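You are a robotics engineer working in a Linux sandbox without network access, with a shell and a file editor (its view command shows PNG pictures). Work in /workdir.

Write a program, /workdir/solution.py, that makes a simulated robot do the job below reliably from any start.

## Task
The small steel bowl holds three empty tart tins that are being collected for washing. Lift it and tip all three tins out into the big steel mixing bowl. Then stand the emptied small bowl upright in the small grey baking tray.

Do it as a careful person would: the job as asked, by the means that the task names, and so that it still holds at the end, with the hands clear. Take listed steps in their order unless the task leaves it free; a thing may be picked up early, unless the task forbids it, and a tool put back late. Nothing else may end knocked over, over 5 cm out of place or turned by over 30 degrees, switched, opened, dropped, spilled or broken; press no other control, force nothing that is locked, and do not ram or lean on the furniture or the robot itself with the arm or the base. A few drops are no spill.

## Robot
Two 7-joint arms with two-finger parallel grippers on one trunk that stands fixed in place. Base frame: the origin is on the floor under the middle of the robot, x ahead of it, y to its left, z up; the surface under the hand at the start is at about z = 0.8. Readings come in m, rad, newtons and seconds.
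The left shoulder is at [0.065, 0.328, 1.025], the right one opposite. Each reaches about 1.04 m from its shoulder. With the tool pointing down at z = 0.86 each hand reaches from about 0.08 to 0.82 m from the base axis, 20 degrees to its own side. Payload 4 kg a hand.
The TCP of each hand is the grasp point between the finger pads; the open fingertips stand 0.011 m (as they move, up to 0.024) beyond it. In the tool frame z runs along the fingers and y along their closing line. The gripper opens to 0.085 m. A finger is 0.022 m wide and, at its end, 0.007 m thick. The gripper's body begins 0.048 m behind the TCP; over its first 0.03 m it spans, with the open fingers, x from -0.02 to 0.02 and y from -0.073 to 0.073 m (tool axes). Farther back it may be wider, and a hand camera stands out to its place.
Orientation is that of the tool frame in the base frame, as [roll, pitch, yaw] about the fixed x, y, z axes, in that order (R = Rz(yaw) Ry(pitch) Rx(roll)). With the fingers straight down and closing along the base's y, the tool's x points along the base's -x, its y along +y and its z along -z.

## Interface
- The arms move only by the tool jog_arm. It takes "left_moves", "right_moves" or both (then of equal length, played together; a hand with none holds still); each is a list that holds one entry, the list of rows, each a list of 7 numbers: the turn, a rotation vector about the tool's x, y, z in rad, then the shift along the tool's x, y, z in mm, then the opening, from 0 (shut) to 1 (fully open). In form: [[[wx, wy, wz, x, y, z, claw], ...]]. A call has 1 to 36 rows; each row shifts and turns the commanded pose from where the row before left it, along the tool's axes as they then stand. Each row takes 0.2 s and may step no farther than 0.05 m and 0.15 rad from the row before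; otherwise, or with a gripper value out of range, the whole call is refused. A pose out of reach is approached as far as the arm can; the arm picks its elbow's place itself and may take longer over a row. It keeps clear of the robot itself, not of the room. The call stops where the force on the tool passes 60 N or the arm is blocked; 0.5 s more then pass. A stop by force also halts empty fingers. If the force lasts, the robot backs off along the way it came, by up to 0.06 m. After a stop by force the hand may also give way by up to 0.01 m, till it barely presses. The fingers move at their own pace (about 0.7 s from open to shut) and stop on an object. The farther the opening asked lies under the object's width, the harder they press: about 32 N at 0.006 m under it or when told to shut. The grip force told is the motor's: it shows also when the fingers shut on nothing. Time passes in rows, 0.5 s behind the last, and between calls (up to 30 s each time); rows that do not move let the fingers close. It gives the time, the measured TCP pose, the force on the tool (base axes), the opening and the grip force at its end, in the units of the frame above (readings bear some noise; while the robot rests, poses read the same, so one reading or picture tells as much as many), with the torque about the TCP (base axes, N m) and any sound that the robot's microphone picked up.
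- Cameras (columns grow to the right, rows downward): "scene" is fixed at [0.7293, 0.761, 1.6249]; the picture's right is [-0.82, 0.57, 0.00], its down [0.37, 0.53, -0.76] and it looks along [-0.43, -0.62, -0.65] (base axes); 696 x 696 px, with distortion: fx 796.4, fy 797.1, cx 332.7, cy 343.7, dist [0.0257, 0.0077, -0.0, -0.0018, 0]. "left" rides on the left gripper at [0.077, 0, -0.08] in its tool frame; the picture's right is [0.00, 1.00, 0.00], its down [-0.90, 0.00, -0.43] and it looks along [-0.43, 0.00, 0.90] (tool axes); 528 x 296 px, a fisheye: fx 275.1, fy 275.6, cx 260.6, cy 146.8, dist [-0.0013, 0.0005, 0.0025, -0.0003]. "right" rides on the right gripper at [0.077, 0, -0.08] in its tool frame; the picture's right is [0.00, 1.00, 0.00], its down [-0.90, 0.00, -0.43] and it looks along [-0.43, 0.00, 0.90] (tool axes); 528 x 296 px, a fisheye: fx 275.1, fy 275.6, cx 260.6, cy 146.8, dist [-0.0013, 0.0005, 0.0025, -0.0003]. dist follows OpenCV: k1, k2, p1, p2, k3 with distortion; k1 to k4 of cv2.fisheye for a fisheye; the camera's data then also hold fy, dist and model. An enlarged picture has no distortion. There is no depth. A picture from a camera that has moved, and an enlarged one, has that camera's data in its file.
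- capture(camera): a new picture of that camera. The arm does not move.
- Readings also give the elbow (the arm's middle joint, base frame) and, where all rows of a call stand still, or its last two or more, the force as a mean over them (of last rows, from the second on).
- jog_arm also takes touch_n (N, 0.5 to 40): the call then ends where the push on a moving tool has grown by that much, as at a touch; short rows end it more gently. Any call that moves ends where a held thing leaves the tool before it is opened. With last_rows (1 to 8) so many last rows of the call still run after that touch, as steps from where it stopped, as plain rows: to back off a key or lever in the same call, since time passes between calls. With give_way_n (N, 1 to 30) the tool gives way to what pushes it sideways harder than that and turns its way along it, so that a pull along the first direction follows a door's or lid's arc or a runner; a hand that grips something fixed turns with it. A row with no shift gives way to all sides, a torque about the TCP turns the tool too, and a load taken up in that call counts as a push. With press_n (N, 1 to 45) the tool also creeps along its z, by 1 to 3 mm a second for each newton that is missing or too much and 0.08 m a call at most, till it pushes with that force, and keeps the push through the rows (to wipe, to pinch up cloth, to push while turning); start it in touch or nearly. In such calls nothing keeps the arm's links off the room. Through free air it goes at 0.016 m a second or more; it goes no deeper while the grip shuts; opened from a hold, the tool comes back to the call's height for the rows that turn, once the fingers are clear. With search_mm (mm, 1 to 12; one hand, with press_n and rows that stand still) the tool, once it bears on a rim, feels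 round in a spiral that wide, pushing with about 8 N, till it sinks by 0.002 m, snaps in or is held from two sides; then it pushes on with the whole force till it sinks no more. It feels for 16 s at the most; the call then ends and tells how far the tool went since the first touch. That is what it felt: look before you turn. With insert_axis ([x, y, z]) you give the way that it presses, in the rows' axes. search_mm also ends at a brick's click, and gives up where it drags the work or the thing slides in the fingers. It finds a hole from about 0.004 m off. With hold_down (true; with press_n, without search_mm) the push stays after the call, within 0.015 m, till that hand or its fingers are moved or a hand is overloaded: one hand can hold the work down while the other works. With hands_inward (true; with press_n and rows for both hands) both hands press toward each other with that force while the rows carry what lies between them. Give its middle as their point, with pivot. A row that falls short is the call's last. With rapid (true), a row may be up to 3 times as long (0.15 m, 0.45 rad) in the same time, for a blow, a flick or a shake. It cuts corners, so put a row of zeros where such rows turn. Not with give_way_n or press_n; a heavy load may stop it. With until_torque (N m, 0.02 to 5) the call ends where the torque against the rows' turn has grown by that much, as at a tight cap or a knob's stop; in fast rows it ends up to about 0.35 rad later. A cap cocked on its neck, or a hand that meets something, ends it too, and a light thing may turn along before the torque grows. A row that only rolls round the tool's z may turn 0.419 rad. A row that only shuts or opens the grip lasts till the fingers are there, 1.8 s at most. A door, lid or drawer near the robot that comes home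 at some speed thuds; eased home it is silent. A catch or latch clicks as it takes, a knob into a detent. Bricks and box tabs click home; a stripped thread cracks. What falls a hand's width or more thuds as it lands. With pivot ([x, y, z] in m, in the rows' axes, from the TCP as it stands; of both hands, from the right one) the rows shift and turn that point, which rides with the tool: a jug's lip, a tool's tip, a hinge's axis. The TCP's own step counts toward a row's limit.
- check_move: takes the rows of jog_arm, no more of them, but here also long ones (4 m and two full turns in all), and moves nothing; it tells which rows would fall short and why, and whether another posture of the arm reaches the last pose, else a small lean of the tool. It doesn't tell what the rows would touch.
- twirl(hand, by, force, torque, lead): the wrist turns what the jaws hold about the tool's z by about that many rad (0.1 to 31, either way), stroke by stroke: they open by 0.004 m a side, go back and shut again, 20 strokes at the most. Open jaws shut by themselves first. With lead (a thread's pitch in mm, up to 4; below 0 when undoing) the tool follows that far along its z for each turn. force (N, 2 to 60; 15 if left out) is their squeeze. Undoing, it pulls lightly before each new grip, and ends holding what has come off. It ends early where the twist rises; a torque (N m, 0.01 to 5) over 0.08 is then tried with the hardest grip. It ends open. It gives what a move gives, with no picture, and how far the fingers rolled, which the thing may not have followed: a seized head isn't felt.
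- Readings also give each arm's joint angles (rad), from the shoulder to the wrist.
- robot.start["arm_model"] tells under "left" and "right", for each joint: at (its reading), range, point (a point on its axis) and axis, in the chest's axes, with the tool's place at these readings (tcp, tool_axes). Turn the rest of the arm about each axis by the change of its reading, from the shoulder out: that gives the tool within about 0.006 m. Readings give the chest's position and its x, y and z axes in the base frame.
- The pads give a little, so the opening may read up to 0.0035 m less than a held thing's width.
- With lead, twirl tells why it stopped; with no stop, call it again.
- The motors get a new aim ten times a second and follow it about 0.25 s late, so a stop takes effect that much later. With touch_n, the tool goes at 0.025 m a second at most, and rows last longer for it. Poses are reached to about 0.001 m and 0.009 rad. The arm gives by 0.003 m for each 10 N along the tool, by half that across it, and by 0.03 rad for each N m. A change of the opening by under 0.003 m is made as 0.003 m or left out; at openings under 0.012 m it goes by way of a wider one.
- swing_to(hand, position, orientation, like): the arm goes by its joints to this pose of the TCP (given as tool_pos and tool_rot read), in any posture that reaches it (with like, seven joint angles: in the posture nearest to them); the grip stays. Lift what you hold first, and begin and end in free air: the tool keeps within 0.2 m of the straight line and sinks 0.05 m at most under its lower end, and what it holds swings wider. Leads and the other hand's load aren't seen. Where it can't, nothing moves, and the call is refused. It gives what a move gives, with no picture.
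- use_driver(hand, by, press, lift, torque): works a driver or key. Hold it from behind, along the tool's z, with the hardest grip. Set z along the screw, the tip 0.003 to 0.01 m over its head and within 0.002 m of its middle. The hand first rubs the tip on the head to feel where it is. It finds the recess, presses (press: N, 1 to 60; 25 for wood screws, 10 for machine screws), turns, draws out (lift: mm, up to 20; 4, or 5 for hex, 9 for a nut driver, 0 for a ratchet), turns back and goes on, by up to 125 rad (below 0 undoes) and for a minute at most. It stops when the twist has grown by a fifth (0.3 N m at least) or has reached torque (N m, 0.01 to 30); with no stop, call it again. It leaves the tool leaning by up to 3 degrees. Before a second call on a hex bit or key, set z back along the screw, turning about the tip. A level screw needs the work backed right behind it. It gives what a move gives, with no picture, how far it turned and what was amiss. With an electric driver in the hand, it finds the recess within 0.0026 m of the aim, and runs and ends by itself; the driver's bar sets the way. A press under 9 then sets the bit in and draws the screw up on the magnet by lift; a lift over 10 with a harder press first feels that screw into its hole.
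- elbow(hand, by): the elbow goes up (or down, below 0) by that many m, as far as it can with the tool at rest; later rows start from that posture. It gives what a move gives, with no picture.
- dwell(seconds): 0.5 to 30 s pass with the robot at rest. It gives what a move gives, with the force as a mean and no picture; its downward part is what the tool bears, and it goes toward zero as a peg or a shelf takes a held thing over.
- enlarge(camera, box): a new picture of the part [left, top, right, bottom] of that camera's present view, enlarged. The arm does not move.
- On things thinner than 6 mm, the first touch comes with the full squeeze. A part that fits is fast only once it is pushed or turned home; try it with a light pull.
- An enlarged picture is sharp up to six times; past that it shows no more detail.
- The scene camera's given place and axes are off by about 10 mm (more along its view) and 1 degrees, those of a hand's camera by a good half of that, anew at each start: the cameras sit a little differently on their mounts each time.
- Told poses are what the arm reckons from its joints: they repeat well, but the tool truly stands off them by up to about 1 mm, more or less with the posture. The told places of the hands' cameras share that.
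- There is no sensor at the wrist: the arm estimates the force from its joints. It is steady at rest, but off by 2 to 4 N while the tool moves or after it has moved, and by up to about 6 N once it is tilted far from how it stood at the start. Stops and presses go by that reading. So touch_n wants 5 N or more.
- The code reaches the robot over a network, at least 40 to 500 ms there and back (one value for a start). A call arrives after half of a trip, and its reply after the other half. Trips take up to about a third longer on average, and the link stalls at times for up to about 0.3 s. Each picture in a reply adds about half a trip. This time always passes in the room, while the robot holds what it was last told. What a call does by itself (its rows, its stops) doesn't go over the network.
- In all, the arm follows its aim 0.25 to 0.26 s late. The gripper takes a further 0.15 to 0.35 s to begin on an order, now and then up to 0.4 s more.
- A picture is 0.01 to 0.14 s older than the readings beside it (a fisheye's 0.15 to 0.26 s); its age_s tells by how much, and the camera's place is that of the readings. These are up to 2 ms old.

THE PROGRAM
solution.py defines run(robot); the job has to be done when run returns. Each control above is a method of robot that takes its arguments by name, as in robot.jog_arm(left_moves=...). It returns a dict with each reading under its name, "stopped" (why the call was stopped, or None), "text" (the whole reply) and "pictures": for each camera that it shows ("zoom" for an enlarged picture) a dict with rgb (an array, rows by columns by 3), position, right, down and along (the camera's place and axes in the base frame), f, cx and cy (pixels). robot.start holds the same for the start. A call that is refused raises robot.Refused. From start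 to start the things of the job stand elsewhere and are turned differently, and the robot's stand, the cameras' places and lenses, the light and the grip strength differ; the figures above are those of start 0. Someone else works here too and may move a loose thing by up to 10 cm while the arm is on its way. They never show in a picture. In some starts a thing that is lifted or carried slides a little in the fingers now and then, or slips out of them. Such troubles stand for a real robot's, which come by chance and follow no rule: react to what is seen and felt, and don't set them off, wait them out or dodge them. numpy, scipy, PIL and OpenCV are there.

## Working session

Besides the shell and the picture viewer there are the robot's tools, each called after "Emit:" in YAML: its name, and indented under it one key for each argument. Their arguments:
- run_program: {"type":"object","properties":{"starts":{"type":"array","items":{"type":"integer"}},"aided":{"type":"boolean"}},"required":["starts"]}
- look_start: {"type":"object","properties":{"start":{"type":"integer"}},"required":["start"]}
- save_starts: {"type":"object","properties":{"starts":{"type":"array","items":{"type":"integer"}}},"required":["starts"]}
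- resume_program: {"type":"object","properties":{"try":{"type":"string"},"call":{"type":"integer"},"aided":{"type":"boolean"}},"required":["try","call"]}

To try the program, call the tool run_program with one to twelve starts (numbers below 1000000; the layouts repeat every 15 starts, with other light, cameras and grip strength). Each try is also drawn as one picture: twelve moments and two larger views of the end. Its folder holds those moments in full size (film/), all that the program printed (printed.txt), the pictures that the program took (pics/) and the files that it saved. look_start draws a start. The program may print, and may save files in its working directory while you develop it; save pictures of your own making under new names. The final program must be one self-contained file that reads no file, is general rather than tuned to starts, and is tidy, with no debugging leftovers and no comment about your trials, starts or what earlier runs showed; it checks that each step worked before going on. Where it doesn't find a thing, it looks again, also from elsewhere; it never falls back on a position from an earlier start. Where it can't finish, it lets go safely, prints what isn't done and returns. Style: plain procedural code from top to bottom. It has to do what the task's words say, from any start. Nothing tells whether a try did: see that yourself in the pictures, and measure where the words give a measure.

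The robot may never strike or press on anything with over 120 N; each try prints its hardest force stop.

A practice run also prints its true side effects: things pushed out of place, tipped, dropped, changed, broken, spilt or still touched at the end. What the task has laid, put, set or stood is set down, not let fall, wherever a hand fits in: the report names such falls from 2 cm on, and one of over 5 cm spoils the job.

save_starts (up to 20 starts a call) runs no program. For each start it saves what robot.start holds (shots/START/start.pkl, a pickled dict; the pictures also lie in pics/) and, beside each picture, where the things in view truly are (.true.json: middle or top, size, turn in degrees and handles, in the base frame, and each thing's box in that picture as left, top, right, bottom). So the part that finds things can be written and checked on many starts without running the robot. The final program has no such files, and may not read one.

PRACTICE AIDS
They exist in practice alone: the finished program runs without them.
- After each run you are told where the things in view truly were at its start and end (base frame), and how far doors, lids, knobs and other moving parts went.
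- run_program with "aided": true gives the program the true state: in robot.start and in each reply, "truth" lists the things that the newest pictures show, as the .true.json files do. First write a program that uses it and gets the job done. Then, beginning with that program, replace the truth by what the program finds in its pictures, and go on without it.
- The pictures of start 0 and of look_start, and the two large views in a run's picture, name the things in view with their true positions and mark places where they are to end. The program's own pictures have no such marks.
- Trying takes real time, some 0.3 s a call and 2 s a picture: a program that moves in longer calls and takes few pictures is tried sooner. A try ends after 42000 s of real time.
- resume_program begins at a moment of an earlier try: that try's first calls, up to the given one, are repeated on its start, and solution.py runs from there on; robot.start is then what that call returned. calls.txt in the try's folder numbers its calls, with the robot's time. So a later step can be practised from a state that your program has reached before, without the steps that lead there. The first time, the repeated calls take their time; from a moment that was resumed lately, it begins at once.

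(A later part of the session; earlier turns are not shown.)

```bash
cd /workdir && cat dev/main.py | wc -l && cat dev/main.py
```

```text
903
"""Tip the tart tins from the small steel bowl into the mixing bowl, then stand the small bowl in the tray.

The left hand pinches the small bowl's wall at a slant, so that the hand stays above the mixing bowl
while it tips. The right hand stands aside and lends its camera. Things are found by matching their
rims, whose sizes are known, in the pictures. If the bowl slips out of the fingers, it is looked for
and picked up again with a grip that suits how it has landed.

A stance of the small bowl is the x, y, z of its rim's middle, the way that its lip faces, and its tilt
toward that way. The bowl's frame has its origin there, with z along its axis and x toward the lip.
"""
import cv2
import numpy as np
from numpy import radians
from scipy.spatial.transform import Rotation

# The things (m).
TABLE_Z = 0.80
WORK_AREA = ((0.10, 0.62), (-0.60, 0.65))
LOOKOUTS = [(0.35, y) for y in (0.42, 0.18, -0.08, -0.32)]
CLUTTER_H = 0.13
SMALL_R, SMALL_FOOT_R, SMALL_H = 0.050, 0.037, 0.061
FLARE = np.arctan2(SMALL_R - SMALL_FOOT_R, SMALL_H)
LYING_TILT = radians(60)                    # past this the small bowl counts as lying on its side
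BIG_R, BIG_FOOT_R, BIG_H = 0.090, 0.050, 0.090
TIN_R, TIN_H = 0.035, 0.014
TRAY_L, TRAY_W, TRAY_H, TRAY_FLOOR = 0.24, 0.17, 0.016, 0.003

# The robot (m, tool axes where it concerns the hand).
LEFT_SHOULDER = np.array([0.065, 0.328])
CAMERA_PLACE, CAMERA_LEAN = np.array([0.077, 0.0, -0.08]), radians(25.5)
PAD_HALF_WIDTH, PAD_THICKNESS, PAD_ENDS, SHUT_TIP = 0.011, 0.0065, (0.010, -0.025), 0.024
OPEN, SHUT = 1.0, 0.0

# The grip and the pour.
GRIP_DEPTH = 0.018
POUR_WAYS = radians([55, 70, 40, 85, 25, 100])
TIP_TILTS = radians([110, 125])
LIP_TILTS = radians([30, 45, 60, 75, 90, 100, 110, 125])
LIP_HEIGHTS = np.array([0.160, 0.130, 0.110, 0.095, 0.086, 0.094, 0.114, 0.160])
CARRY_Z = TABLE_Z + CLUTTER_H + SMALL_H

FOUND, GLIMPSED = 0.72, 0.5                 # match scores
BARE_IN_HAND, BARE_FROM_ABOVE = 0.028, 0.15  # ridge shares under which a bowl is empty


class Trouble(Exception):
    """The job cannot go on."""


class Dropped(Exception):
    """The small bowl is no longer in the hand."""


# ---------------------------------------------------------------- geometry

def turn(axis, angle):
    return Rotation.from_euler(axis, angle).as_matrix()


def angle_between(a, b):
    return Rotation.from_matrix(a.T @ b).magnitude()


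def wrapped(angle):
    return (angle + np.pi) % (2 * np.pi) - np.pi


def apart(a, b):
    """Distance in the table's plane."""
    return float(np.hypot(a[0] - b[0], a[1] - b[1]))


def toward(azimuth):
    return np.array([np.cos(azimuth), np.sin(azimuth), 0.0])


def circle(radius, z=0.0):
    a = np.linspace(0, 2 * np.pi, 72, endpoint=False)
    return np.stack([radius * np.cos(a), radius * np.sin(a), np.full_like(a, z)], 1)


def block(xs, ys, zs):
    return np.array([[x, y, z] for x in xs for y in ys for z in zs], float)


def wall_pinch(slant, bearing):
    """The tool's pose in the bowl's frame for a pinch on the wall, so far round the rim from the lip."""
    up, along = np.array([np.sin(FLARE), 0, np.cos(FLARE)]), np.array([0.0, 1.0, 0.0])
    z = along * np.sin(slant) - up * np.cos(slant)
    x = along * np.cos(slant) + up * np.sin(slant)
    lead = (GRIP_DEPTH + PAD_HALF_WIDTH * np.sin(slant)) * np.tan(slant) / 2
    tip = np.array([SMALL_R - 0.0015, 0, 0]) - up * GRIP_DEPTH + along * lead
    return turn('z', bearing) @ (tip - SHUT_TIP * z), turn('z', bearing) @ np.stack([x, np.cross(z, x), z], 1)


# Grips: the tool's pose in the bowl's frame, the opening before it, the widths that show a hold,
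# and the tilts at which the bowl is held over the mixing bowl and is set down.
SLANTED = {'pose': wall_pinch(radians(30), radians(-135)), 'claw': 0.5, 'widths': (0.001, 0.012),
           'hover': radians(30), 'rest': 0.0}
STRAIGHT = {'pose': wall_pinch(0.0, np.pi), 'claw': 0.3, 'widths': (0.001, 0.012), 'hover': None, 'rest': 0.0}
RIM_TO_FOOT = {'pose': (np.array([-0.040, 0, -SMALL_H / 2]), np.array([[0.0, 0, 1], [1, 0, 0], [0, 1, 0]])), 'claw': OPEN,
               'widths': (0.05, 0.07), 'hover': radians(75), 'rest': radians(40)}

SMALL_SOLID = np.vstack([circle(SMALL_R + 0.002), circle(SMALL_FOOT_R, -SMALL_H)])
BIG_SOLID = np.vstack([circle(BIG_R), circle(BIG_FOOT_R, -BIG_H)])
MOUTH = circle(SMALL_R - 0.014, -0.008)
HAND_CORNERS = np.vstack([block((-0.013, 0.013), (-0.05, 0.05), (-0.025,)), block((-0.02, 0.02), (-0.068, 0.068), (-0.05, -0.08)),
                          block((-0.04,), (0,), (-0.06,)), block((-0.056,), (-0.02, 0.02), (-0.08, -0.12))])


def bowl_axes(stance):
    return turn('z', stance[3]) @ turn('y', stance[4])


def tool_for(stance, grip, back=0.0):
    """The tool's pose for a stance of the bowl, or one drawn back from it along the fingers."""
    axes = bowl_axes(stance) @ grip['pose'][1]
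    return stance[:3] + bowl_axes(stance) @ grip['pose'][0] - back * axes[:, 2], axes


def at_height(stance, z):
    return np.r_[stance[:2], z, stance[3:]]


def pour_stance(big, way, tilt):
    """The stance with the lip over the middle of the mixing bowl, as low as the hand allows."""
    lip = np.array([big[0], big[1], TABLE_Z + np.interp(tilt, LIP_TILTS, LIP_HEIGHTS)])
    return np.r_[lip - turn('z', way) @ turn('y', tilt) @ [SMALL_R, 0, 0], way, tilt]


def from_shoulder(place):
    return np.arctan2(place[1] - LEFT_SHOULDER[1], place[0] - LEFT_SHOULDER[0])


def easy_heading(place):
    """Where the left fingers best point: back at the shoulder when near it, away from it when far."""
    return from_shoulder(place) + radians(np.interp(apart(place, LEFT_SHOULDER), [0.15, 0.37, 0.62], [125, 120, -20]))


def easy_way(place, grip):
    """The way that the bowl's lip faces when the fingers point as they best do at this place."""
    fingers = grip['pose'][1][:, 2]
    return easy_heading(place) - np.arctan2(fingers[1], fingers[0])


def view_pose(eye, target, heading):
    """The tool's pose that puts its camera at eye, looking at target, with the picture's top toward heading."""
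    along = np.subtract(target, eye) / np.linalg.norm(np.subtract(target, eye))
    right = np.cross(along, toward(heading))
    right /= np.linalg.norm(right)
    axes = np.stack([np.cross(right, along), right, along], 1) @ turn('y', CAMERA_LEAN)
    return eye - axes @ CAMERA_PLACE, axes


# ---------------------------------------------------------------- pictures

def project(cam, points):
    d = points - cam['position']
    x, y, z = d @ cam['right'], d @ cam['down'], d @ cam['along']
    k = cam.get('dist', np.zeros(5))
    if cam.get('model') == 'fisheye':
        r = np.hypot(x, y) + 1e-12
        a = np.arctan2(r, z)
        s = a * np.polyval([k[3], k[2], k[1], k[0], 1], a * a) / r
        u, v = x * s, y * s
    else:
        x, y = x / np.maximum(z, 1e-3), y / np.maximum(z, 1e-3)
        r2 = x * x + y * y
        s = np.polyval([k[4], k[1], k[0], 1], r2)
        u = x * s + 2 * k[2] * x * y + k[3] * (r2 + 2 * x * x)
        v = y * s + k[2] * (r2 + 2 * y * y) + 2 * k[3] * x * y
    pixels = np.stack([cam['cx'] + cam['f'] * u, cam['cy'] + cam.get('fy', cam['f']) * v], -1)
    return np.clip(pixels, -3000, 3000).astype(np.float32)


def sample(image, pixels):
    return cv2.remap(image, pixels, None, cv2.INTER_LINEAR, borderMode=cv2.BORDER_CONSTANT)


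def covered(cam, solids):
    """The part of the picture that these convex solids cover."""
    mask = np.zeros(cam['rgb'].shape[:2], np.uint8)
    for points in solids:
        cv2.fillConvexPoly(mask, cv2.convexHull(project(cam, points).round().astype(np.int32)), 1)
    return mask


def without(cam, solids):
    """The picture with what these solids hide marked as unseen."""
    hidden = cv2.dilate(covered(cam, solids), np.ones((11, 11), np.uint8))
    return dict(cam, seen=cam['seen'] * (1 - hidden))


def prepared(picture):
    """The picture with its logarithmic colours, in which shade and exposure drop out of differences."""
    seen = np.zeros(picture['rgb'].shape[:2], np.float32)
    seen[4:-4, 4:-4] = 1
    return dict(picture, seen=seen, colour=np.log(cv2.GaussianBlur(picture['rgb'].astype(np.float32), (0, 0), 0.7) + 12))


def edge_field(colour, blur, level):
    """Edge strength (0 to 1) times the cosine and the sine of twice the gradient's direction."""
    smooth = cv2.GaussianBlur(colour, (0, 0), blur)
    gx, gy = cv2.Sobel(smooth, -1, 1, 0) / 8, cv2.Sobel(smooth, -1, 0, 1) / 8
    parts = np.dstack([(gx * gx - gy * gy).mean(2), (2 * gx * gy).mean(2), (gx * gx + gy * gy).mean(2)])
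    parts = cv2.GaussianBlur(parts, (0, 0), blur)
    return parts[..., :2] / (parts[..., 2:] + level ** 2)


def outline_scores(cam, field, outlines, least_seen):
    """For each closed outline in space, how well the picture's edges run along its visible part."""
    pixels = project(cam, outlines)
    tx, ty = np.moveaxis(np.roll(pixels, -1, 1) - np.roll(pixels, 1, 1), -1, 0)
    edge, seen = sample(field, pixels), sample(cam['seen'], pixels)
    along = (edge[..., 0] * (ty * ty - tx * tx) - edge[..., 1] * 2 * tx * ty) / (tx * tx + ty * ty + 1e-9)
    return (along * seen).sum(1) / np.maximum(seen.sum(1), least_seen * pixels.shape[1])


def climb(score, start, steps, rounds=14):
    """Hill climbing with shrinking random steps; score rates many rows of parameters at once."""
    random = np.random.default_rng(0)
    best = np.array(start, float)
    for scale in np.geomspace(1, 0.1, rounds):
        tries = best + scale * np.asarray(steps) * random.normal(size=(120, len(best)))
        tries[0] = best
        values = score(tries)
        best = tries[values.argmax()]
    return values.max(), best


def finger_solids(pose, width):
    tip = SHUT_TIP - (SHUT_TIP - PAD_ENDS[0]) * (width / 0.085) ** 2
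    solids = []
    for side in (1, -1):
        y = side * width / 2
        solids.append(block((-PAD_HALF_WIDTH, PAD_HALF_WIDTH), (y, y + side * 0.013), (tip, -0.03)))
        solids.append(np.vstack([block((-0.015, 0.015), (y, y + side * 0.018), (tip - 0.04,)),
                                 block((-0.02, 0.02), (y, y + side * 0.06), (-0.06,))]))
    return [s @ pose[1].T + pose[0] for s in solids]


def camera_shift(picture, pose, width):
    """How far a hand's camera sits from its told place (tool axes), from where it sees the open pads."""
    cam = prepared(picture)
    faces = []
    for side in (1, -1):
        x, y = PAD_HALF_WIDTH, side * width / 2
        for other in ((x, y + side * PAD_THICKNESS), (-x, y)):
            corners = np.array([(x, y, PAD_ENDS[0]), (*other, PAD_ENDS[0]), (*other, PAD_ENDS[1]), (x, y, PAD_ENDS[1])])
            sides = zip(corners, np.roll(corners, -1, 0), (5, 14, 5, 14))
            faces.append(np.vstack([np.linspace(a, b, n, endpoint=False) for a, b, n in sides]))
    field = edge_field(cam['colour'], 0.7, 0.035)

    def score(shifts):
        return np.mean([outline_scores(cam, field, (face - shifts[:, None]) @ pose[1].T + pose[0], 0.3) for face in faces], 0)

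    grid = block(*[np.arange(-0.018, 0.0181, 0.0015)] * 3)
    quality, shift = max((climb(score, grid[i], [0.001] * 3) for i in np.argsort(-score(grid))[:4]), key=lambda fit: fit[0])
    note('shift', quality, shift)
    return shift if quality > GLIMPSED else np.zeros(3)


def top_view(cam, xs, ys, z):
    """The picture's colours as a map of the level z, and which of its places are seen."""
    pixels = project(cam, np.stack(np.meshgrid(xs, ys, [z]), -1)[:, :, 0])
    return sample(cam['colour'], pixels), sample(cam['seen'], pixels)


def greyness(colour):
    red, yellow = colour[..., 0] - colour[..., 1], colour[..., 1] - colour[..., 2]
    return np.clip((0.27 - red) / 0.12, 0, 1) * np.clip((0.55 - yellow) / 0.2, 0, 1)


def woodenness(colour):
    red, yellow = colour[..., 0] - colour[..., 1], colour[..., 1] - colour[..., 2]
    return np.clip((red - 0.15) / 0.12, 0, 1) * np.clip((0.7 - yellow) / 0.2, 0, 1)


def match(edges, grey, seen, distance, cell, least_seen):
    """Score of a shape at each place of a top view: edges along it and grey inside.

    The shape is given as the distance from its outline, negative inside."""
    def total(layer, kernel):
        return cv2.filter2D(layer * seen, -1, kernel.astype(np.float32), borderType=cv2.BORDER_CONSTANT)

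    def visible(kernel):
        return np.maximum(total(1, kernel), least_seen * kernel.sum())

    ny, nx = np.gradient(distance, cell)
    line, inside = np.exp(-(distance / cell) ** 2), distance < -0.004
    sharp = total(edges[..., 0], line * (nx * nx - ny * ny)) + total(edges[..., 1], line * 2 * nx * ny)
    return sharp / visible(line) * (total(grey, inside) / visible(inside)) ** 2


def best_match(cam, area, levels, cell, size, shape, least_seen, yaws=(0.0,)):
    """The best score of a shape within the area, with its x, y, z and yaw."""
    n = int(size / cell) + 4
    xs, ys = (np.arange(low - n * cell, high + n * cell, cell) for low, high in area)
    kx, ky = np.meshgrid(*[np.arange(-n, n + 1) * cell] * 2)
    best = (-1.0, None)
    for z in levels:
        colour, seen = top_view(cam, xs, ys, z)
        edges, grey = edge_field(colour, 0.6, 0.012), greyness(colour)
        for yaw in yaws:
            distance = shape(kx * np.cos(yaw) + ky * np.sin(yaw), ky * np.cos(yaw) - kx * np.sin(yaw))
            scores = match(edges, grey, seen, distance, cell, least_seen)[n:-n, n:-n]
            row, column = np.unravel_index(scores.argmax(), scores.shape)
            if scores[row, column] > best[0]:
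                best = (float(scores[row, column]), np.array([xs[n + column], ys[n + row], z, yaw]))
    return best


def area_round(place, span):
    return WORK_AREA if place is None else [(c - span, c + span) for c in place[:2]]


def find_rim(cam, near, span, radius, height, least_seen):
    """Score and middle of an upright bowl's rim."""
    def ring(x, y):
        return np.hypot(x, y) - radius

    z = TABLE_Z + height
    _, rough = best_match(cam, area_round(near, span), z + np.array([-0.006, 0, 0.006]), radius / 28, radius, ring, least_seen)
    score, place = best_match(cam, area_round(rough, 0.012), z + np.arange(-0.008, 0.0081, 0.002), radius / 40, radius, ring, least_seen)
    note('rim', radius, score, place[:3])
    return score, np.array([place[0], place[1], z])


def find_small(cam, near=None, span=0.15, least_seen=0.85):
    return find_rim(cam, near, span, SMALL_R, SMALL_H, least_seen)


def find_big(cam, near=None, span=0.15):
    return find_rim(cam, near, span, BIG_R, BIG_H, 0.35)


def find_tin(cam, near, span):
    return find_rim(cam, near, span, TIN_R, TIN_H, 0.7)


def find_tray(cam, near=None, span=0.15):
    """Score and x, y, z, yaw of the small tray."""
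    def frame(x, y):
        return np.maximum(abs(x) - TRAY_L / 2, abs(y) - TRAY_W / 2)

    fit = best_match(cam, area_round(near, span), [TABLE_Z + TRAY_H], 0.004, np.hypot(TRAY_L, TRAY_W) / 2, frame, 0.7,
                     radians(np.arange(0, 180, 3)))
< truncated lines 350-557 >
...l along the table."""
    for spot in guesses + LOOKOUTS:
        cam = look_down_at(job, spot)
        if cam is None:
            continue
        score, place = find(cam, spot, 0.25)
        if score > FOUND:
            return place, cam
    return None, None


def survey(job, place):
    """Score and stance of the small bowl in any pose near the place, from three pictures round it."""
    views = [look_down_at(job, place, 0.07 * toward(side)) for side in radians([60, 180, 300])]
    cams = [cam for cam in views if cam is not None]
    return find_fallen(cams, place) if len(cams) > 1 else (0.0, None)


def search_fallen(job):
    """Finds the small bowl in any pose, at the likely places and then all along the table."""
    for spot in [job['mixing bowl'], job['tray'], *LOOKOUTS]:
        score, stance = survey(job, spot)
        if GLIMPSED < score <= FOUND:
            score, stance = survey(job, stance)
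        if score > FOUND:
            return stance
    raise Trouble('the small bowl was not found')


# ---------------------------------------------------------------- the steps

def get_ready(job):
    """Puts the right hand aside, looking at the table, and finds the mixing bowl and the tray."""
    for y, x in ((-0.62, 0.40), (-0.58, 0.46), (-0.66, 0.34)):
        if swing(job, 'right', view_pose(np.array([x, y, TABLE_Z + 0.48]), [x - 0.04, y + 0.24, TABLE_Z], 0.0),
                 [-0.9, 0.3, 0.3, 1.5, -0.5, 1.5, 0.9]):
            break
    else:
        raise Trouble('the right hand could not be put aside')
    for key, find, cameras in (('mixing bowl', find_big, ('scene', 'right', 'left')), ('tray', find_tray, ('right', 'scene', 'left'))):
        job[key] = locate(job, find, None, cameras)
        if job[key] is None:
            job[key], _ = search_from_above(job, find, [])
        if job[key] is None:
            raise Trouble(f'the {key} was not found')


def can_pick_up(job, stance, grip):
    return reachable(job, [tool_for(stance, grip, 0.07), tool_for(stance, grip), tool_for(at_height(stance, CARRY_Z), grip)])


def tried_before(job, stance):
    """How much a grasp is like those that have failed at this place."""
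    return sum(np.cos(stance[3] - old[3]) for old in job['missed'] if apart(stance, old) < 0.03)


def choose_slanted(job, bowl, cam):
    """The bowl's stance for a grasp that the arm reaches and that keeps the hand's low parts off other things."""
    cells = clutter_cells(cam, bowl)
    options = []
    for change in radians(np.arange(-60, 91, 10)):
        stance = np.r_[bowl, easy_way(bowl, SLANTED) + change, 0]
        position, axes = tool_for(stance, SLANTED)
        points = np.vstack([HAND_CORNERS, HAND_CORNERS - [0, 0, 0.025]]) @ axes.T + position
        low = points[points[:, 2] < TABLE_Z + CLUTTER_H, :2]
        room = np.linalg.norm(low[:, None] - cells, axis=2).min(initial=0.025)
        options.append((abs(change) - 60 * room + 2 * tried_before(job, stance), stance))
    for _, stance in sorted(options, key=lambda option: option[0]):
        if can_pick_up(job, stance, SLANTED):
            note('chosen', np.degrees(stance[3] - easy_way(bowl, SLANTED)))
            return stance
    raise Trouble('the small bowl is out of reach')


def shut_on(job, stance, grip):
    """Shuts the fingers and lifts the bowl if they hold it."""
    set_claw(job, SHUT)
    if not grip['widths'][0] < job['now']['left_gripper_width'] < grip['widths'][1]:
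        set_claw(job, grip['claw'])
        return False
    job.update(holding=True, grip=grip)
    job.setdefault('home', stance.copy())
    job['stance'] = stance
    carry(job, [at_height(stance, CARRY_Z)], step=0.02)
    return True


def pick_standing(job, stance):
    """Closes in on the standing bowl, watching that it stays where it was, and lifts it by its wall."""
    job['claw'] = SLANTED['claw']
    for _ in range(4):
        if not move(job, [tool_for(stance, SLANTED, 0.07)]):
            return False
        score, bowl = find_small(look(job, 'left'), stance, 0.04, 0.6)
        if score < FOUND or apart(bowl, stance) > 0.03:
            return False
        settled = apart(bowl, stance) < 0.008
        stance[:3] = bowl
        if settled:
            break
    if move(job, [tool_for(stance, SLANTED, 0.07), tool_for(stance, SLANTED)], step=0.01, touch_n=10):
        score, bowl = find_small(look(job, 'left'), stance, 0.02, 0.6)
        if score > GLIMPSED and apart(bowl, stance) < 0.008 and shut_on(job, stance, SLANTED):
            return True
    move(job, [tool_for(stance, SLANTED, 0.07)], step=0.015)
    return False


def choose_straight(job, bowl):
    """The stance for a pinch from straight above, where the rim is high and far from the mixing bowl's wall."""
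    options = []
    for change in radians(np.arange(0, 360, 15)):
        pinched = bowl[:3] - SMALL_R * bowl_axes(bowl) @ toward(change)
        stance = np.r_[pinched, bowl[3] + change, max(bowl[4] * np.cos(change), FLARE)]
        stance[:3] += SMALL_R * bowl_axes(stance)[:, 0]
        room = min(abs(apart(pinched, job['mixing bowl']) - BIG_R), 0.05)
        options.append((pinched[2] + room / 2 - 0.03 * tried_before(job, stance), stance))
    return max(options, key=lambda option: option[0])[1]


def pick_fallen(job, stance, grip):
    """Lifts the bowl from above, with the hand turned the way round that leaves the wrist more room."""
    stance[3] = from_shoulder(stance) + wrapped(stance[3] - from_shoulder(stance))
    if tool_for(stance, grip)[1][:, 0] @ toward(from_shoulder(stance)) < 0:
        grip = dict(grip, pose=(grip['pose'][0], grip['pose'][1] @ turn('z', np.pi)))
    if not (swing_left(job, tool_for(stance, grip, 0.16)) and can_pick_up(job, stance, grip)):
        return False
    set_claw(job, grip['claw'])
    if move(job, [tool_for(stance, grip)], step=0.01, touch_n=8) and shut_on(job, stance, grip):
        return True
    move(job, [tool_for(stance, grip, 0.16)], step=0.015)
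    return False


def pick_up(job):
    """Finds the small bowl, grips it as it stands or lies, and lifts it."""
    for _ in range(6):
        rise(job)
        fits = sorted((find_small(look(job, camera), least_seen=0.6) for camera in ('scene', 'right')), key=lambda fit: -fit[0])
        bowl, cam = search_from_above(job, find_small, [place for score, place in fits if score > GLIMPSED])
        if bowl is not None and apart(bowl, job['mixing bowl']) > BIG_R:
            stance = choose_slanted(job, bowl, cam)
            lifted = pick_standing(job, stance)
        else:
            stance = search_fallen(job)
            if stance[4] > LYING_TILT:
                lifted = pick_fallen(job, stance, RIM_TO_FOOT)
            else:
                stance = choose_straight(job, stance)
                lifted = pick_fallen(job, stance, STRAIGHT)
        if lifted:
            return
        job['missed'].append(stance)
    raise Trouble('the small bowl could not be gripped')


def stances_to(start, goal):
    """Stances from start to goal, tilted only in the half nearer to the tilted end."""
    shares = np.linspace(0, 1, 2 + int(max(apart(start, goal) / 0.08, abs(goal[3] - start[3]) / 0.4)))[1:]
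    stances = start + shares[:, None] * (goal - start)
    late = np.clip(2 * shares - (1 if goal[4] > start[4] else 0), 0, 1)
    stances[:, 4] = start[4] + late * (goal[4] - start[4])
    return list(stances)


def poses_for(job, stances):
    return [tool_for(stance, job['grip']) for stance in stances]


def carry(job, stances, **options):
    """Takes the held bowl through the stances."""
    if not move(job, poses_for(job, stances), **options):
        raise Trouble('the arm was stopped while it carried the small bowl')
    job['stance'] = stances[-1]


def still_there(job, key, find, cameras):
    """Looks for the mixing bowl or the tray again while holding the bowl; False if it stands elsewhere than was thought."""
    thought = job[key]
    for lift in (0.0, 0.08, 0.08):
        if lift:
            carry(job, [job['stance'] + [0, 0, lift, 0, 0]])
        place = locate(job, find, thought, cameras)
        if place is not None:
            job[key] = place
            return apart(place, thought) < 0.012 and not lift
    raise Trouble(f'the {key} is no longer seen')


def pour_stances(big, way, first, last):
    return [pour_stance(big, way, tilt) for tilt in np.linspace(first, last, 1 + round(abs(last - first) / radians(5)))]


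def hover_over_mixing_bowl(job):
    """Brings the bowl over the mixing bowl, facing a way in which the arm can tip it."""
    hover = job['grip']['hover']
    for _ in range(5):
        big = job['mixing bowl']
        for way in [*POUR_WAYS, job['stance'][3]]:
            there = stances_to(job['stance'], pour_stance(big, way, hover))
            if reachable(job, poses_for(job, there + pour_stances(big, way, hover, TIP_TILTS[0])[::2])):
                break
        else:
            raise Trouble('the arm cannot tip the bowl over the mixing bowl')
        carry(job, there)
        if still_there(job, 'mixing bowl', find_big, ('left', 'scene', 'right')):
            return
    raise Trouble('the place of the mixing bowl stays uncertain')


def tip_out(job):
    """Tips the bowl over the mixing bowl, and again more steeply if the hand's camera sees tins in it."""
    for last in TIP_TILTS:
        hover_over_mixing_bowl(job)
        stances = pour_stances(job['mixing bowl'], job['stance'][3], job['grip']['hover'], last)
        if last > TIP_TILTS[0] and not reachable(job, poses_for(job, stances)):
            return
        carry(job, stances)
        jog(job, [[0, 0, 0, 0, 0, 0, SHUT]] * 2)
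        carry(job, stances[::-1][:-1:2] + stances[:1])
        middle, axes = bowl_pose(job)
        job['emptied'] = job['grip'] is not SLANTED or ridge_share(look(job, 'left'), MOUTH @ axes.T + middle) < BARE_IN_HAND
        if job['emptied']:
            return


def resting(job, place, way):
    """The stance from which the bowl, let go, stands upright at the place (x, y, z of its foot)."""
    tilt = job['grip']['rest']
    ahead = SMALL_FOOT_R * (1 - np.cos(tilt)) + SMALL_H * np.sin(tilt)
    return np.r_[place + ahead * toward(way) + [0, 0, rim_height(tilt)], way, tilt]


def bring_over(job, place, way):
    """Carries the bowl over the place, facing as near to this way as the arm can set it down."""
    for change in radians([0, -20, 20, -40, 40, -80, 80, -120, 120]):
        down = resting(job, place, way + change)
        there = stances_to(job['stance'], at_height(down, CARRY_Z))
        if reachable(job, poses_for(job, there + [down])):
            carry(job, there)
            return
    raise Trouble('the place for the small bowl is out of reach')


def set_down(job, place):
    """Lowers the bowl till it bears on what is under it, lets go and withdraws."""
    down = resting(job, place, job['stance'][3])
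    carry(job, [at_height(down, down[2] + 0.05)], step=0.02)
    for _ in range(4):
        height = tool_pose(job)[0][2]
        if move(job, poses_for(job, [at_height(down, down[2] - 0.01)]), step=0.004, touch_n=6):
            break
        if height - tool_pose(job)[0][2] < 0.004 or bowl_pose(job)[0][2] < down[2] + 0.008:
            break
    job['holding'] = False
    set_claw(job, job['grip']['claw'])
    position, axes = tool_pose(job)
    move(job, [(position - 0.07 * axes[:, 2], axes)], step=0.01)
    job['claw'] = OPEN
    rise(job)


def put_back(job):
    """Stands the bowl where it was first picked up."""
    place = np.r_[job['home'][:2], TABLE_Z]
    carry(job, [at_height(job['stance'], CARRY_Z + 0.02)])
    bring_over(job, place, job['home'][3])
    set_down(job, place)


def stand_in_tray(job):
    """Stands the bowl in the middle of the tray."""
    for _ in range(5):
        bring_over(job, np.r_[job['tray'][:2], TABLE_Z + TRAY_FLOOR], easy_way(job['tray'], job['grip']))
        if still_there(job, 'tray', find_tray, ('right', 'left', 'scene')):
            set_down(job, np.r_[job['tray'][:2], TABLE_Z + TRAY_FLOOR])
            return
    raise Trouble('the place of the tray stays uncertain')


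def stands_empty_in_tray(job):
    """Whether the bowl is seen upright, empty and wholly on the tray's floor."""
    bowl, cam = search_from_above(job, find_small, [job['tray']])
    tray = locate(job, find_tray, job['tray'], ('left', 'right', 'scene'))
    if bowl is None or tray is None:
        return False
    job['tray'] = tray
    job['emptied'] = ridge_share(cam, MOUTH + bowl) < BARE_FROM_ABOVE
    along, across, _ = turn('z', -tray[3]) @ (bowl - tray[:3])
    note('in tray', along, across)
    return job['emptied'] and abs(along) < TRAY_L / 2 - SMALL_R and abs(across) < TRAY_W / 2 - SMALL_R


def tins_in_mixing_bowl(job):
    """Whether the mixing bowl is seen upright with tins in it."""
    big, cam = search_from_above(job, find_big, [job['mixing bowl']])
    return big is not None and ridge_share(cam, circle(BIG_FOOT_R, 0.02 - BIG_H) + big) > BARE_FROM_ABOVE


def attempt(job):
    """Goes on with the job from wherever the small bowl is."""
    pick_up(job)
    if not job['emptied'] and job['grip']['hover']:
        tip_out(job)
    if job['emptied']:
        stand_in_tray(job)
        job['stood'] = stands_empty_in_tray(job)
    else:
        put_back(job)


def do_job(job):
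    get_ready(job)
    for _ in range(6):
        try:
            attempt(job)
        except Dropped:
            print('The small bowl slipped out of the fingers; it is picked up again.')
            job['now'] = job['robot'].dwell(seconds=2)
        if job['stood']:
            break
    else:
        raise Trouble('it did not work in six attempts')
    if not tins_in_mixing_bowl(job):
        job['emptied'] = False
        raise Trouble('no tins are seen in the mixing bowl')


def let_go(job):
    """Sets a bowl that is still held down where it came from, or else under the hand."""
    for release in (put_back, lambda job: set_down(job, np.r_[job['stance'][:2], TABLE_Z])):
        try:
            if job['holding']:
                release(job)
        except (Trouble, Dropped, job['robot'].Refused) as trouble:
            print(f'The small bowl could not be set down there: {trouble}')


def run(robot):
    job = {'robot': robot, 'now': robot.start, 'claw': OPEN, 'holding': False, 'emptied': False, 'stood': False, 'missed': []}
    job['shifts'] = {hand: camera_shift(robot.start['pictures'][hand], tool_pose(job, hand), robot.start[hand + '_gripper_width'])
                     for hand in ('left', 'right')}
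    try:
        do_job(job)
        print('Done: the tins are tipped into the mixing bowl and the small bowl stands in the tray.')
    except (Trouble, robot.Refused) as trouble:
        steps = {'emptied': 'tipping the tins into the mixing bowl', 'stood': 'standing the small bowl in the tray'}
        print('Not done:', ' and '.join(step for key, step in steps.items() if not job[key]), f'({trouble}).')
        let_go(job)
```

```bash
cd /workdir && cat dev/build.sh dev/final.sh dev/tail.py dev/ed.py dev/tr.sh; ls runs | tail -20
```

```text
#!/bin/bash
cd /workdir; (cat dev/main.py; sed "s/@PARTIAL@/${1:-False}/; s#@RESUME@#/workdir/runs/$2#" dev/tail.py) > solution.py; python3 -c "import solution"
#!/bin/bash
cd /workdir
python3 - <<'PY'
import re
s=open('dev/main.py').read()
s=re.sub(r'^\s*note\(.*\)\n','',s,flags=re.M) if False else ''.join(l for l in s.splitlines(True) if not re.match(r'\s*note\(',l))
s=s.replace('Refused as e:','Refused:')
open('solution.py','w').write(s.rstrip('\n')+'\n')
PY
python3 -c "import solution"; python3 -m pyflakes solution.py 2>/dev/null; grep -n "note" solution.py; wc -l solution.py


# ======== dev logging
import pickle as _pickle, traceback as _tb
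INJECT = @PARTIAL@   # layout -> held row at which the fingers open
_out = None
RESUME = '@RESUME@'
def note(*a):
    if _out:
        np.set_printoptions(precision=3, suppress=True, linewidth=250)
        print('   ', *[round(x, 3) if isinstance(x, (float, np.floating)) else x for x in a], file=_out, flush=True)
def _pick(robot):
    if not INJECT or robot.start['t'] > 1: return None
    import json
    b = [t['centre'] for t in robot.start['truth'] if t['name'] == 'small steel bowl'][0]
    P = [(.3,.489),(.297,.277),(.338,.241),(.362,.314),(.199,.411),(.418,.3),(.357,.439),(.279,.363),(.238,.43),(.265,.26),(.358,.469),(.324,.31),(.296,.386),(.246,.442),(.25,.432)]
    return INJECT.get(int(np.argmin([apart(b, p) for p in P])))
class _Proxy:
    def __init__(s, robot):
        s.r = robot; s.start = robot.start; s.Refused = robot.Refused; s.n = 0; s.log = []; s.now = robot.start; s.held = 0; s.at = _pick(robot)
    def __getattr__(s, name):
        def f(**k):
            s.n += 1
            if name == 'jog_arm' and s.at is not None and 0.001 < s.now['left_gripper_width'] < 0.012 and k['left_moves'][0][0][6] == 0:
                rows = k['left_moves'][0]
                if s.held + len(rows) > s.at:
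                    i = s.at - s.held; s.at = None
                    rows = rows[:i + 1]; rows[-1] = rows[-1][:6] + [0.25]
                    q = s.r.jog_arm(left_moves=[rows + [[0] * 6 + [0.25]] * 2]); k = dict(left_moves=[[[0] * 7] * 3])
                    print('INJECTED at', q['left_tool_pos'], file=_out)
                s.held += len(rows)
            r = getattr(s.r, name)(**k)
            tr = [(t['name'][:7], t.get('centre', t.get('top')), t.get('tilt')) for t in r.get('truth', []) if 'bowl' in t['name'] or 'tart tin' in t['name'] or ('tray' in t['name'] and 'top' in t)]
            if 't' in r:
                s.now = r
                h = k.get('hand', 'left')
                print(s.n, name, len(k['left_moves'][0]) if 'left_moves' in k else h, 't', r['t'], 'p', r[h+'_tool_pos'], 'q', r[h+'_joint angles'], 'ez', r[h+'_elbow'][2], 'w', r['left_gripper_width'], r['left_gripper_force'], 'F', r['left_wrist_force'], 'STOP '+str(r['stopped'])[:110] if r['stopped'] else '', [t for t in tr if t[0]=='small s'] or '', file=_out)
                for l in r['text'].split('\n'):
                    if not l.startswith(('left_', 'right_', 'chest', 't:', 'left joints', 'right joints', 'stopped in', 'stops so')): print('    >>', l[:200], file=_out)
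            elif 'pictures' in r and r['pictures']:
                c = k['camera']; print(s.n, name, c, tr, file=_out)
                s.log.append(dict(n=s.n, camera=c, cam=list(r['pictures'].values())[0], now={a: b for a, b in s.now.items() if a not in ('pictures', 'text')}, truth=r.get('truth')))
            _out.flush()
            return r
        return f
_run = run
def run(robot):
    global _out
    _out = open('trace.txt', 'w')
    p = _Proxy(robot)
    try:
        if robot.start['t'] > 1:
            L = _pickle.load(open(RESUME + '/log.pkl', 'rb')); st = L['start']
            T = {t['name']: t for t in st['truth'] if 'centre' in t or t['name'] == 'small baking tray'}
            job = {'robot': p, 'now': robot.start, 'claw': 0.0, 'holding': False, 'emptied': False, 'stood': False, 'missed': []}
            job['shifts'] = {h: camera_shift(st['pictures'][h], tool_pose({'now': st}, h), st[h + '_gripper_width']) for h in ('left', 'right')}
            b = np.array(T['small steel bowl']['centre']) + [0, 0, 0.03]; tr = T['small baking tray']
            job.update({'mixing bowl': np.array(T['steel mixing bowl']['centre']), 'tray': np.r_[tr.get('top', tr.get('centre')), radians(tr['yaw'])], 'home': np.r_[b, easy_way(b, SLANTED), 0]})
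            globals()['get_ready'] = lambda job: None
            try: do_job(job); print('Done')
            except Trouble as t: print('Trouble', t); let_go(job)
        else:
            _run(p)
    except Exception:
        _tb.print_exc(file=_out); raise
    finally:
        _pickle.dump(dict(start=robot.start, log=p.log), open('log.pkl', 'wb')); _out.flush()
class Ed:
    def __init__(s,p='/workdir/dev/main.py'): s.p=p; s.t=open(p).read()
    def rep(s,a,b):
        assert s.t.count(a)==1,(s.t.count(a),a); s.t=s.t.replace(a,b)
    def cut(s,a,b,new):
        assert s.t.count(a)==1,(s.t.count(a),a); i=s.t.index(a); j=s.t.index(b,i+1); s.t=s.t[:i]+new+s.t[j:]
    def save(s): open(s.p,'w').write(s.t)
#!/bin/bash
grep -v "option\|check every" $1/trace.txt | sed -E "s/ q \[[^]]*\]//; s/ ez [0-9.]+//; s/\('(bright |browned|small b)[^)]*\),? ?//g; s/stopped in row//; s/\(left hand\): //; s/; the commanded[^[]*//; s/ F \[[^]]*\]//; s/'small s', //;s/jog_arm/j/;s/capture/c/" | cut -c1-200
012_start140
012_start141
012_start142
012_start143
012_start146
013_start137
013_start146
014_start137
015_start150
015_start151
015_start152
015_start153
015_start154
015_start155
015_start156
015_start157
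015_start158
015_start159
015_start160
015_start161
```

```bash
cd /workdir && sed -n 345,560p dev/main.py
```

```text
    fit = best_match(cam, area_round(near, span), [TABLE_Z + TRAY_H], 0.004, np.hypot(TRAY_L, TRAY_W) / 2, frame, 0.7,
                     radians(np.arange(0, 180, 3)))
    note('tray', *fit)
    return fit


def small_outlines(cam, fits):
    """What stands out of the small bowl: its rim if the camera looks into it, else the border of its outer wall.

    Each fit holds the middle of the rim and the x and y of the rotation vector that tilts the bowl."""
    axes = Rotation.from_rotvec(np.c_[fits[:, 3:], np.zeros(len(fits))]).as_matrix()
    x, y, z = np.einsum('nij,ni->jn', axes, cam['position'] - fits[:, :3])[..., None]
    facing = np.arccos(np.clip((SMALL_R + z * np.tan(FLARE)) / np.hypot(x, y), -1, 1))
    share, corners = np.arange(72) / 72, [0, 0.3, 0.52, 0.78, 1]
    sideways = np.arctan2(np.hypot(x, y), z) > radians(62)
    angle = np.where(sideways, np.arctan2(y, x) + facing * np.interp(share, corners, [-1, 1, 1, -1, -1]), 2 * np.pi * share)
    depth = sideways * np.interp(share, corners, [0, 0, SMALL_H, SMALL_H, 0])
    radius = SMALL_R - depth * np.tan(FLARE)
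    points = np.stack([radius * np.cos(angle), radius * np.sin(angle), -depth], -1)
    return points @ axes.transpose(0, 2, 1) + fits[:, None, :3]


def rim_height(tilt):
    """Height of the rim's middle over what the tilted small bowl rests on."""
    return np.maximum(SMALL_H * np.cos(tilt) + SMALL_FOOT_R * np.sin(tilt), SMALL_R * np.sin(tilt))


def fit_scorer(cams, blur):
    """Rates fits of the small bowl by the pictures' edges; it cannot lie under the table or far over it."""
    fields = [edge_field(cam['colour'], blur, 0.012 / blur) for cam in cams]

    def score(fits):
        gap = fits[:, 2] - TABLE_Z - rim_height(np.linalg.norm(fits[:, 3:], axis=1))
        edges = np.mean([outline_scores(cam, field, small_outlines(cam, fits), 0.7) for cam, field in zip(cams, fields)], 0)
        return edges - 20 * abs(gap - np.clip(gap, -0.003, 0.05))

    return score


def fit_fallen(cams, stances):
    """Score and stance of the small bowl in any pose, fitted to the pictures from the best of these first guesses."""
    rough, fine = fit_scorer(cams, 1.6), fit_scorer(cams, 0.7)
    steps = np.array([0.003, 0.003, 0.005, 0.08, 0.08])
    fits = [np.r_[stance[:3], stance[4] * toward(stance[3] + np.pi / 2)[:2]] for stance in stances]
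    score, fit = max((climb(fine, climb(rough, fit, steps)[1], steps / 2) for fit in fits), key=lambda result: result[0])
    note('fallen', score, fit)
    return score, np.r_[fit[:3], np.arctan2(-fit[3], fit[4]), np.linalg.norm(fit[3:])]


def find_fallen(cams, near):
    """Score and stance of the small bowl where it stands, leans or lies after a fall."""
    cells = block(*(np.arange(low, high, 0.006) for low, high in area_round(near, 0.15)), TABLE_Z + np.array([0.003, 0.03]))
    rough, guesses = fit_scorer(cams, 1.6), []
    for tilt, ways in ((0, 1), (radians(25), 8), (radians(48), 12), (np.pi / 2 - FLARE, 24)):
        rims = cells + [0, 0, rim_height(tilt)]
        for way in np.arange(ways) * 2 * np.pi / ways:
            scores = rough(np.c_[rims, np.tile(tilt * toward(way + np.pi / 2)[:2], (len(rims), 1))])
            guesses.append((scores.max(), np.r_[rims[scores.argmax()], way, tilt]))
    return fit_fallen(cams, [stance for _, stance in sorted(guesses, key=lambda guess: -guess[0])[:10]])


def clutter_cells(cam, bowl):
    """The places round the small bowl that are not seen to be bare table."""
    xs, ys = (np.arange(low, high, 0.004) for low, high in area_round(bowl, 0.22))
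    colour, seen = top_view(cam, xs, ys, TABLE_Z + SMALL_H)
    taken = cv2.morphologyEx((woodenness(colour) * seen < 0.5).astype(np.uint8), cv2.MORPH_OPEN, np.ones((4, 4), np.uint8))
    cells = np.stack(np.meshgrid(xs, ys), -1)[taken > 0]
    return cells[np.linalg.norm(cells - bowl[:2], axis=1) > SMALL_R + 0.02]


def ridge_share(cam, outline):
    """How much of the picture within an outline shows the thin ridges that tins make; a bare bowl is smooth."""
    inside = covered(cam, [outline]) * cam['seen'] > 0
    light = cv2.GaussianBlur(cam['colour'].mean(2), (0, 0), 0.8)
    disc = cv2.getStructuringElement(cv2.MORPH_ELLIPSE, (7, 7))
    ridges = cv2.morphologyEx(light, cv2.MORPH_CLOSE, disc) - cv2.morphologyEx(light, cv2.MORPH_OPEN, disc)
    note('ridges', (ridges[inside] > 0.1).mean())
    return (ridges[inside] > 0.1).mean()


# ---------------------------------------------------------------- moving and looking

def tool_pose(job, hand='left'):
    now = job['now']
    return np.array(now[hand + '_tool_pos']), Rotation.from_euler('xyz', now[hand + '_tool_rot']).as_matrix()


def bowl_pose(job):
    """Middle of the rim and axes of the held bowl."""
    position, axes = tool_pose(job)
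    axes = axes @ job['grip']['pose'][1].T
    return position - axes @ job['grip']['pose'][0], axes


def look(job, camera):
    """A new picture, with a hand camera's place corrected and its own fingers masked."""
    cam = prepared(job['robot'].capture(camera=camera)['pictures'][camera])
    if camera == 'scene':
        return cam
    pose = tool_pose(job, camera)
    cam['position'] = cam['position'] + pose[1] @ job['shifts'][camera]
    return without(cam, finger_solids(pose, job['now'][camera + '_gripper_width']))


def past_bowl(job, cam):
    """The picture with the held bowl masked."""
    if not job['holding']:
        return cam
    middle, axes = bowl_pose(job)
    return without(cam, [SMALL_SOLID @ axes.T + middle])


def rows_through(start, poses, claw, step, spin):
    position, axes = start
    rows = []
    for goal, goal_axes in poses:
        rotation = Rotation.from_matrix(axes.T @ goal_axes).as_rotvec()
        n = int(max(np.linalg.norm(goal - position) / step, np.linalg.norm(rotation) / spin)) + 1
        for _ in range(n):
            rows.append([*(rotation / n).tolist(), *(axes.T @ (goal - position) * 1000 / n).tolist(), claw])
            axes = axes @ Rotation.from_rotvec(rotation / n).as_matrix()
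        position = goal
    return rows


def reachable(job, poses):
    rows = rows_through(tool_pose(job), poses, job['claw'], 0.5, 1.0)
    text = job['robot'].check_move(left_moves=[rows])['text']
    note('check', text)
    return 'short' not in text


def jog(job, rows, **options):
    """Plays rows on the left hand; True if nothing stopped them."""
    for first in range(0, len(rows), 36):
        job['now'] = job['robot'].jog_arm(left_moves=[rows[first:first + 36]], **options)
        if job['holding'] and job['now']['left_gripper_width'] < job['grip']['widths'][0]:
            job['holding'] = False
            raise Dropped('it slipped out of the fingers')
        if job['now']['stopped']:
            return False
    return True


def move(job, poses, step=0.03, spin=0.12, **options):
    """Takes the left hand through the poses; True if it got to the last."""
    free = jog(job, rows_through(tool_pose(job), poses, job['claw'], step, spin), **options)
    position, axes = tool_pose(job)
    return free and np.linalg.norm(position - poses[-1][0]) < 0.01 and angle_between(axes, poses[-1][1]) < 0.06


def set_claw(job, claw):
    job['claw'] = claw
    jog(job, [[0, 0, 0, 0, 0, 0, claw]] * 4)


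def swing(job, hand, pose, like):
    """Takes a hand to a pose in free air by its joints; False if the arm cannot."""
    try:
        job['now'] = job['robot'].swing_to(hand=hand, position=pose[0].tolist(), like=like,
                                           orientation=Rotation.from_matrix(pose[1]).as_euler('xyz').tolist())
    except job['robot'].Refused as e:
        note('refused', e)
        return False
    return not job['now']['stopped']


def rise(job):
    """Takes the left hand straight up, clear of all that is on the table."""
    position, axes = tool_pose(job)
    if position[2] < TABLE_Z + 0.24:
        move(job, [(np.array([position[0], position[1], TABLE_Z + 0.25]), axes)])


def swing_left(job, pose):
    """Takes the empty left hand to a pose that points down, with the elbow up and the wrist unwound."""
    rise(job)
    azimuth = from_shoulder(pose[0])
    roll = wrapped(azimuth - np.arctan2(pose[1][1, 0], pose[1][0, 0]))
    return swing(job, 'left', pose, [float(q) for q in (0.3 - azimuth, 0.6, 0.5, 1.8, 0.1, 1.2, roll)])


def look_down_at(job, place, aside=0.0):
    """A picture by the empty left hand from above the place, or None if it cannot get there."""
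    heading = easy_heading(place)
    spot = np.array([place[0], place[1], TABLE_Z]) - 0.07 * toward(heading)
    if not swing_left(job, view_pose(spot + aside + [0, 0, 0.4], spot, heading)):
        return None
    if job['claw'] != OPEN:
        set_claw(job, OPEN)
    return look(job, 'left')


def locate(job, find, near, cameras):
    """Finds a thing from where the cameras stand: near its last place, else anywhere."""
    cams = []
    for camera in cameras:
        cams.append(past_bowl(job, look(job, camera)))
        score, place = find(cams[-1], near)
        if score > FOUND:
            return place
    if near is not None:
        score, place = max((find(cam) for cam in cams), key=lambda fit: fit[0])
        if score > FOUND:
            return place
    return None


def search_from_above(job, find, guesses):
    """Finds a thing with the empty left hand's camera, at the guesses and then all along the table."""
    for spot in guesses + LOOKOUTS:
        cam = look_down_at(job, spot)
        if cam is None:
            continue
        score, place = find(cam, spot, 0.25)
```

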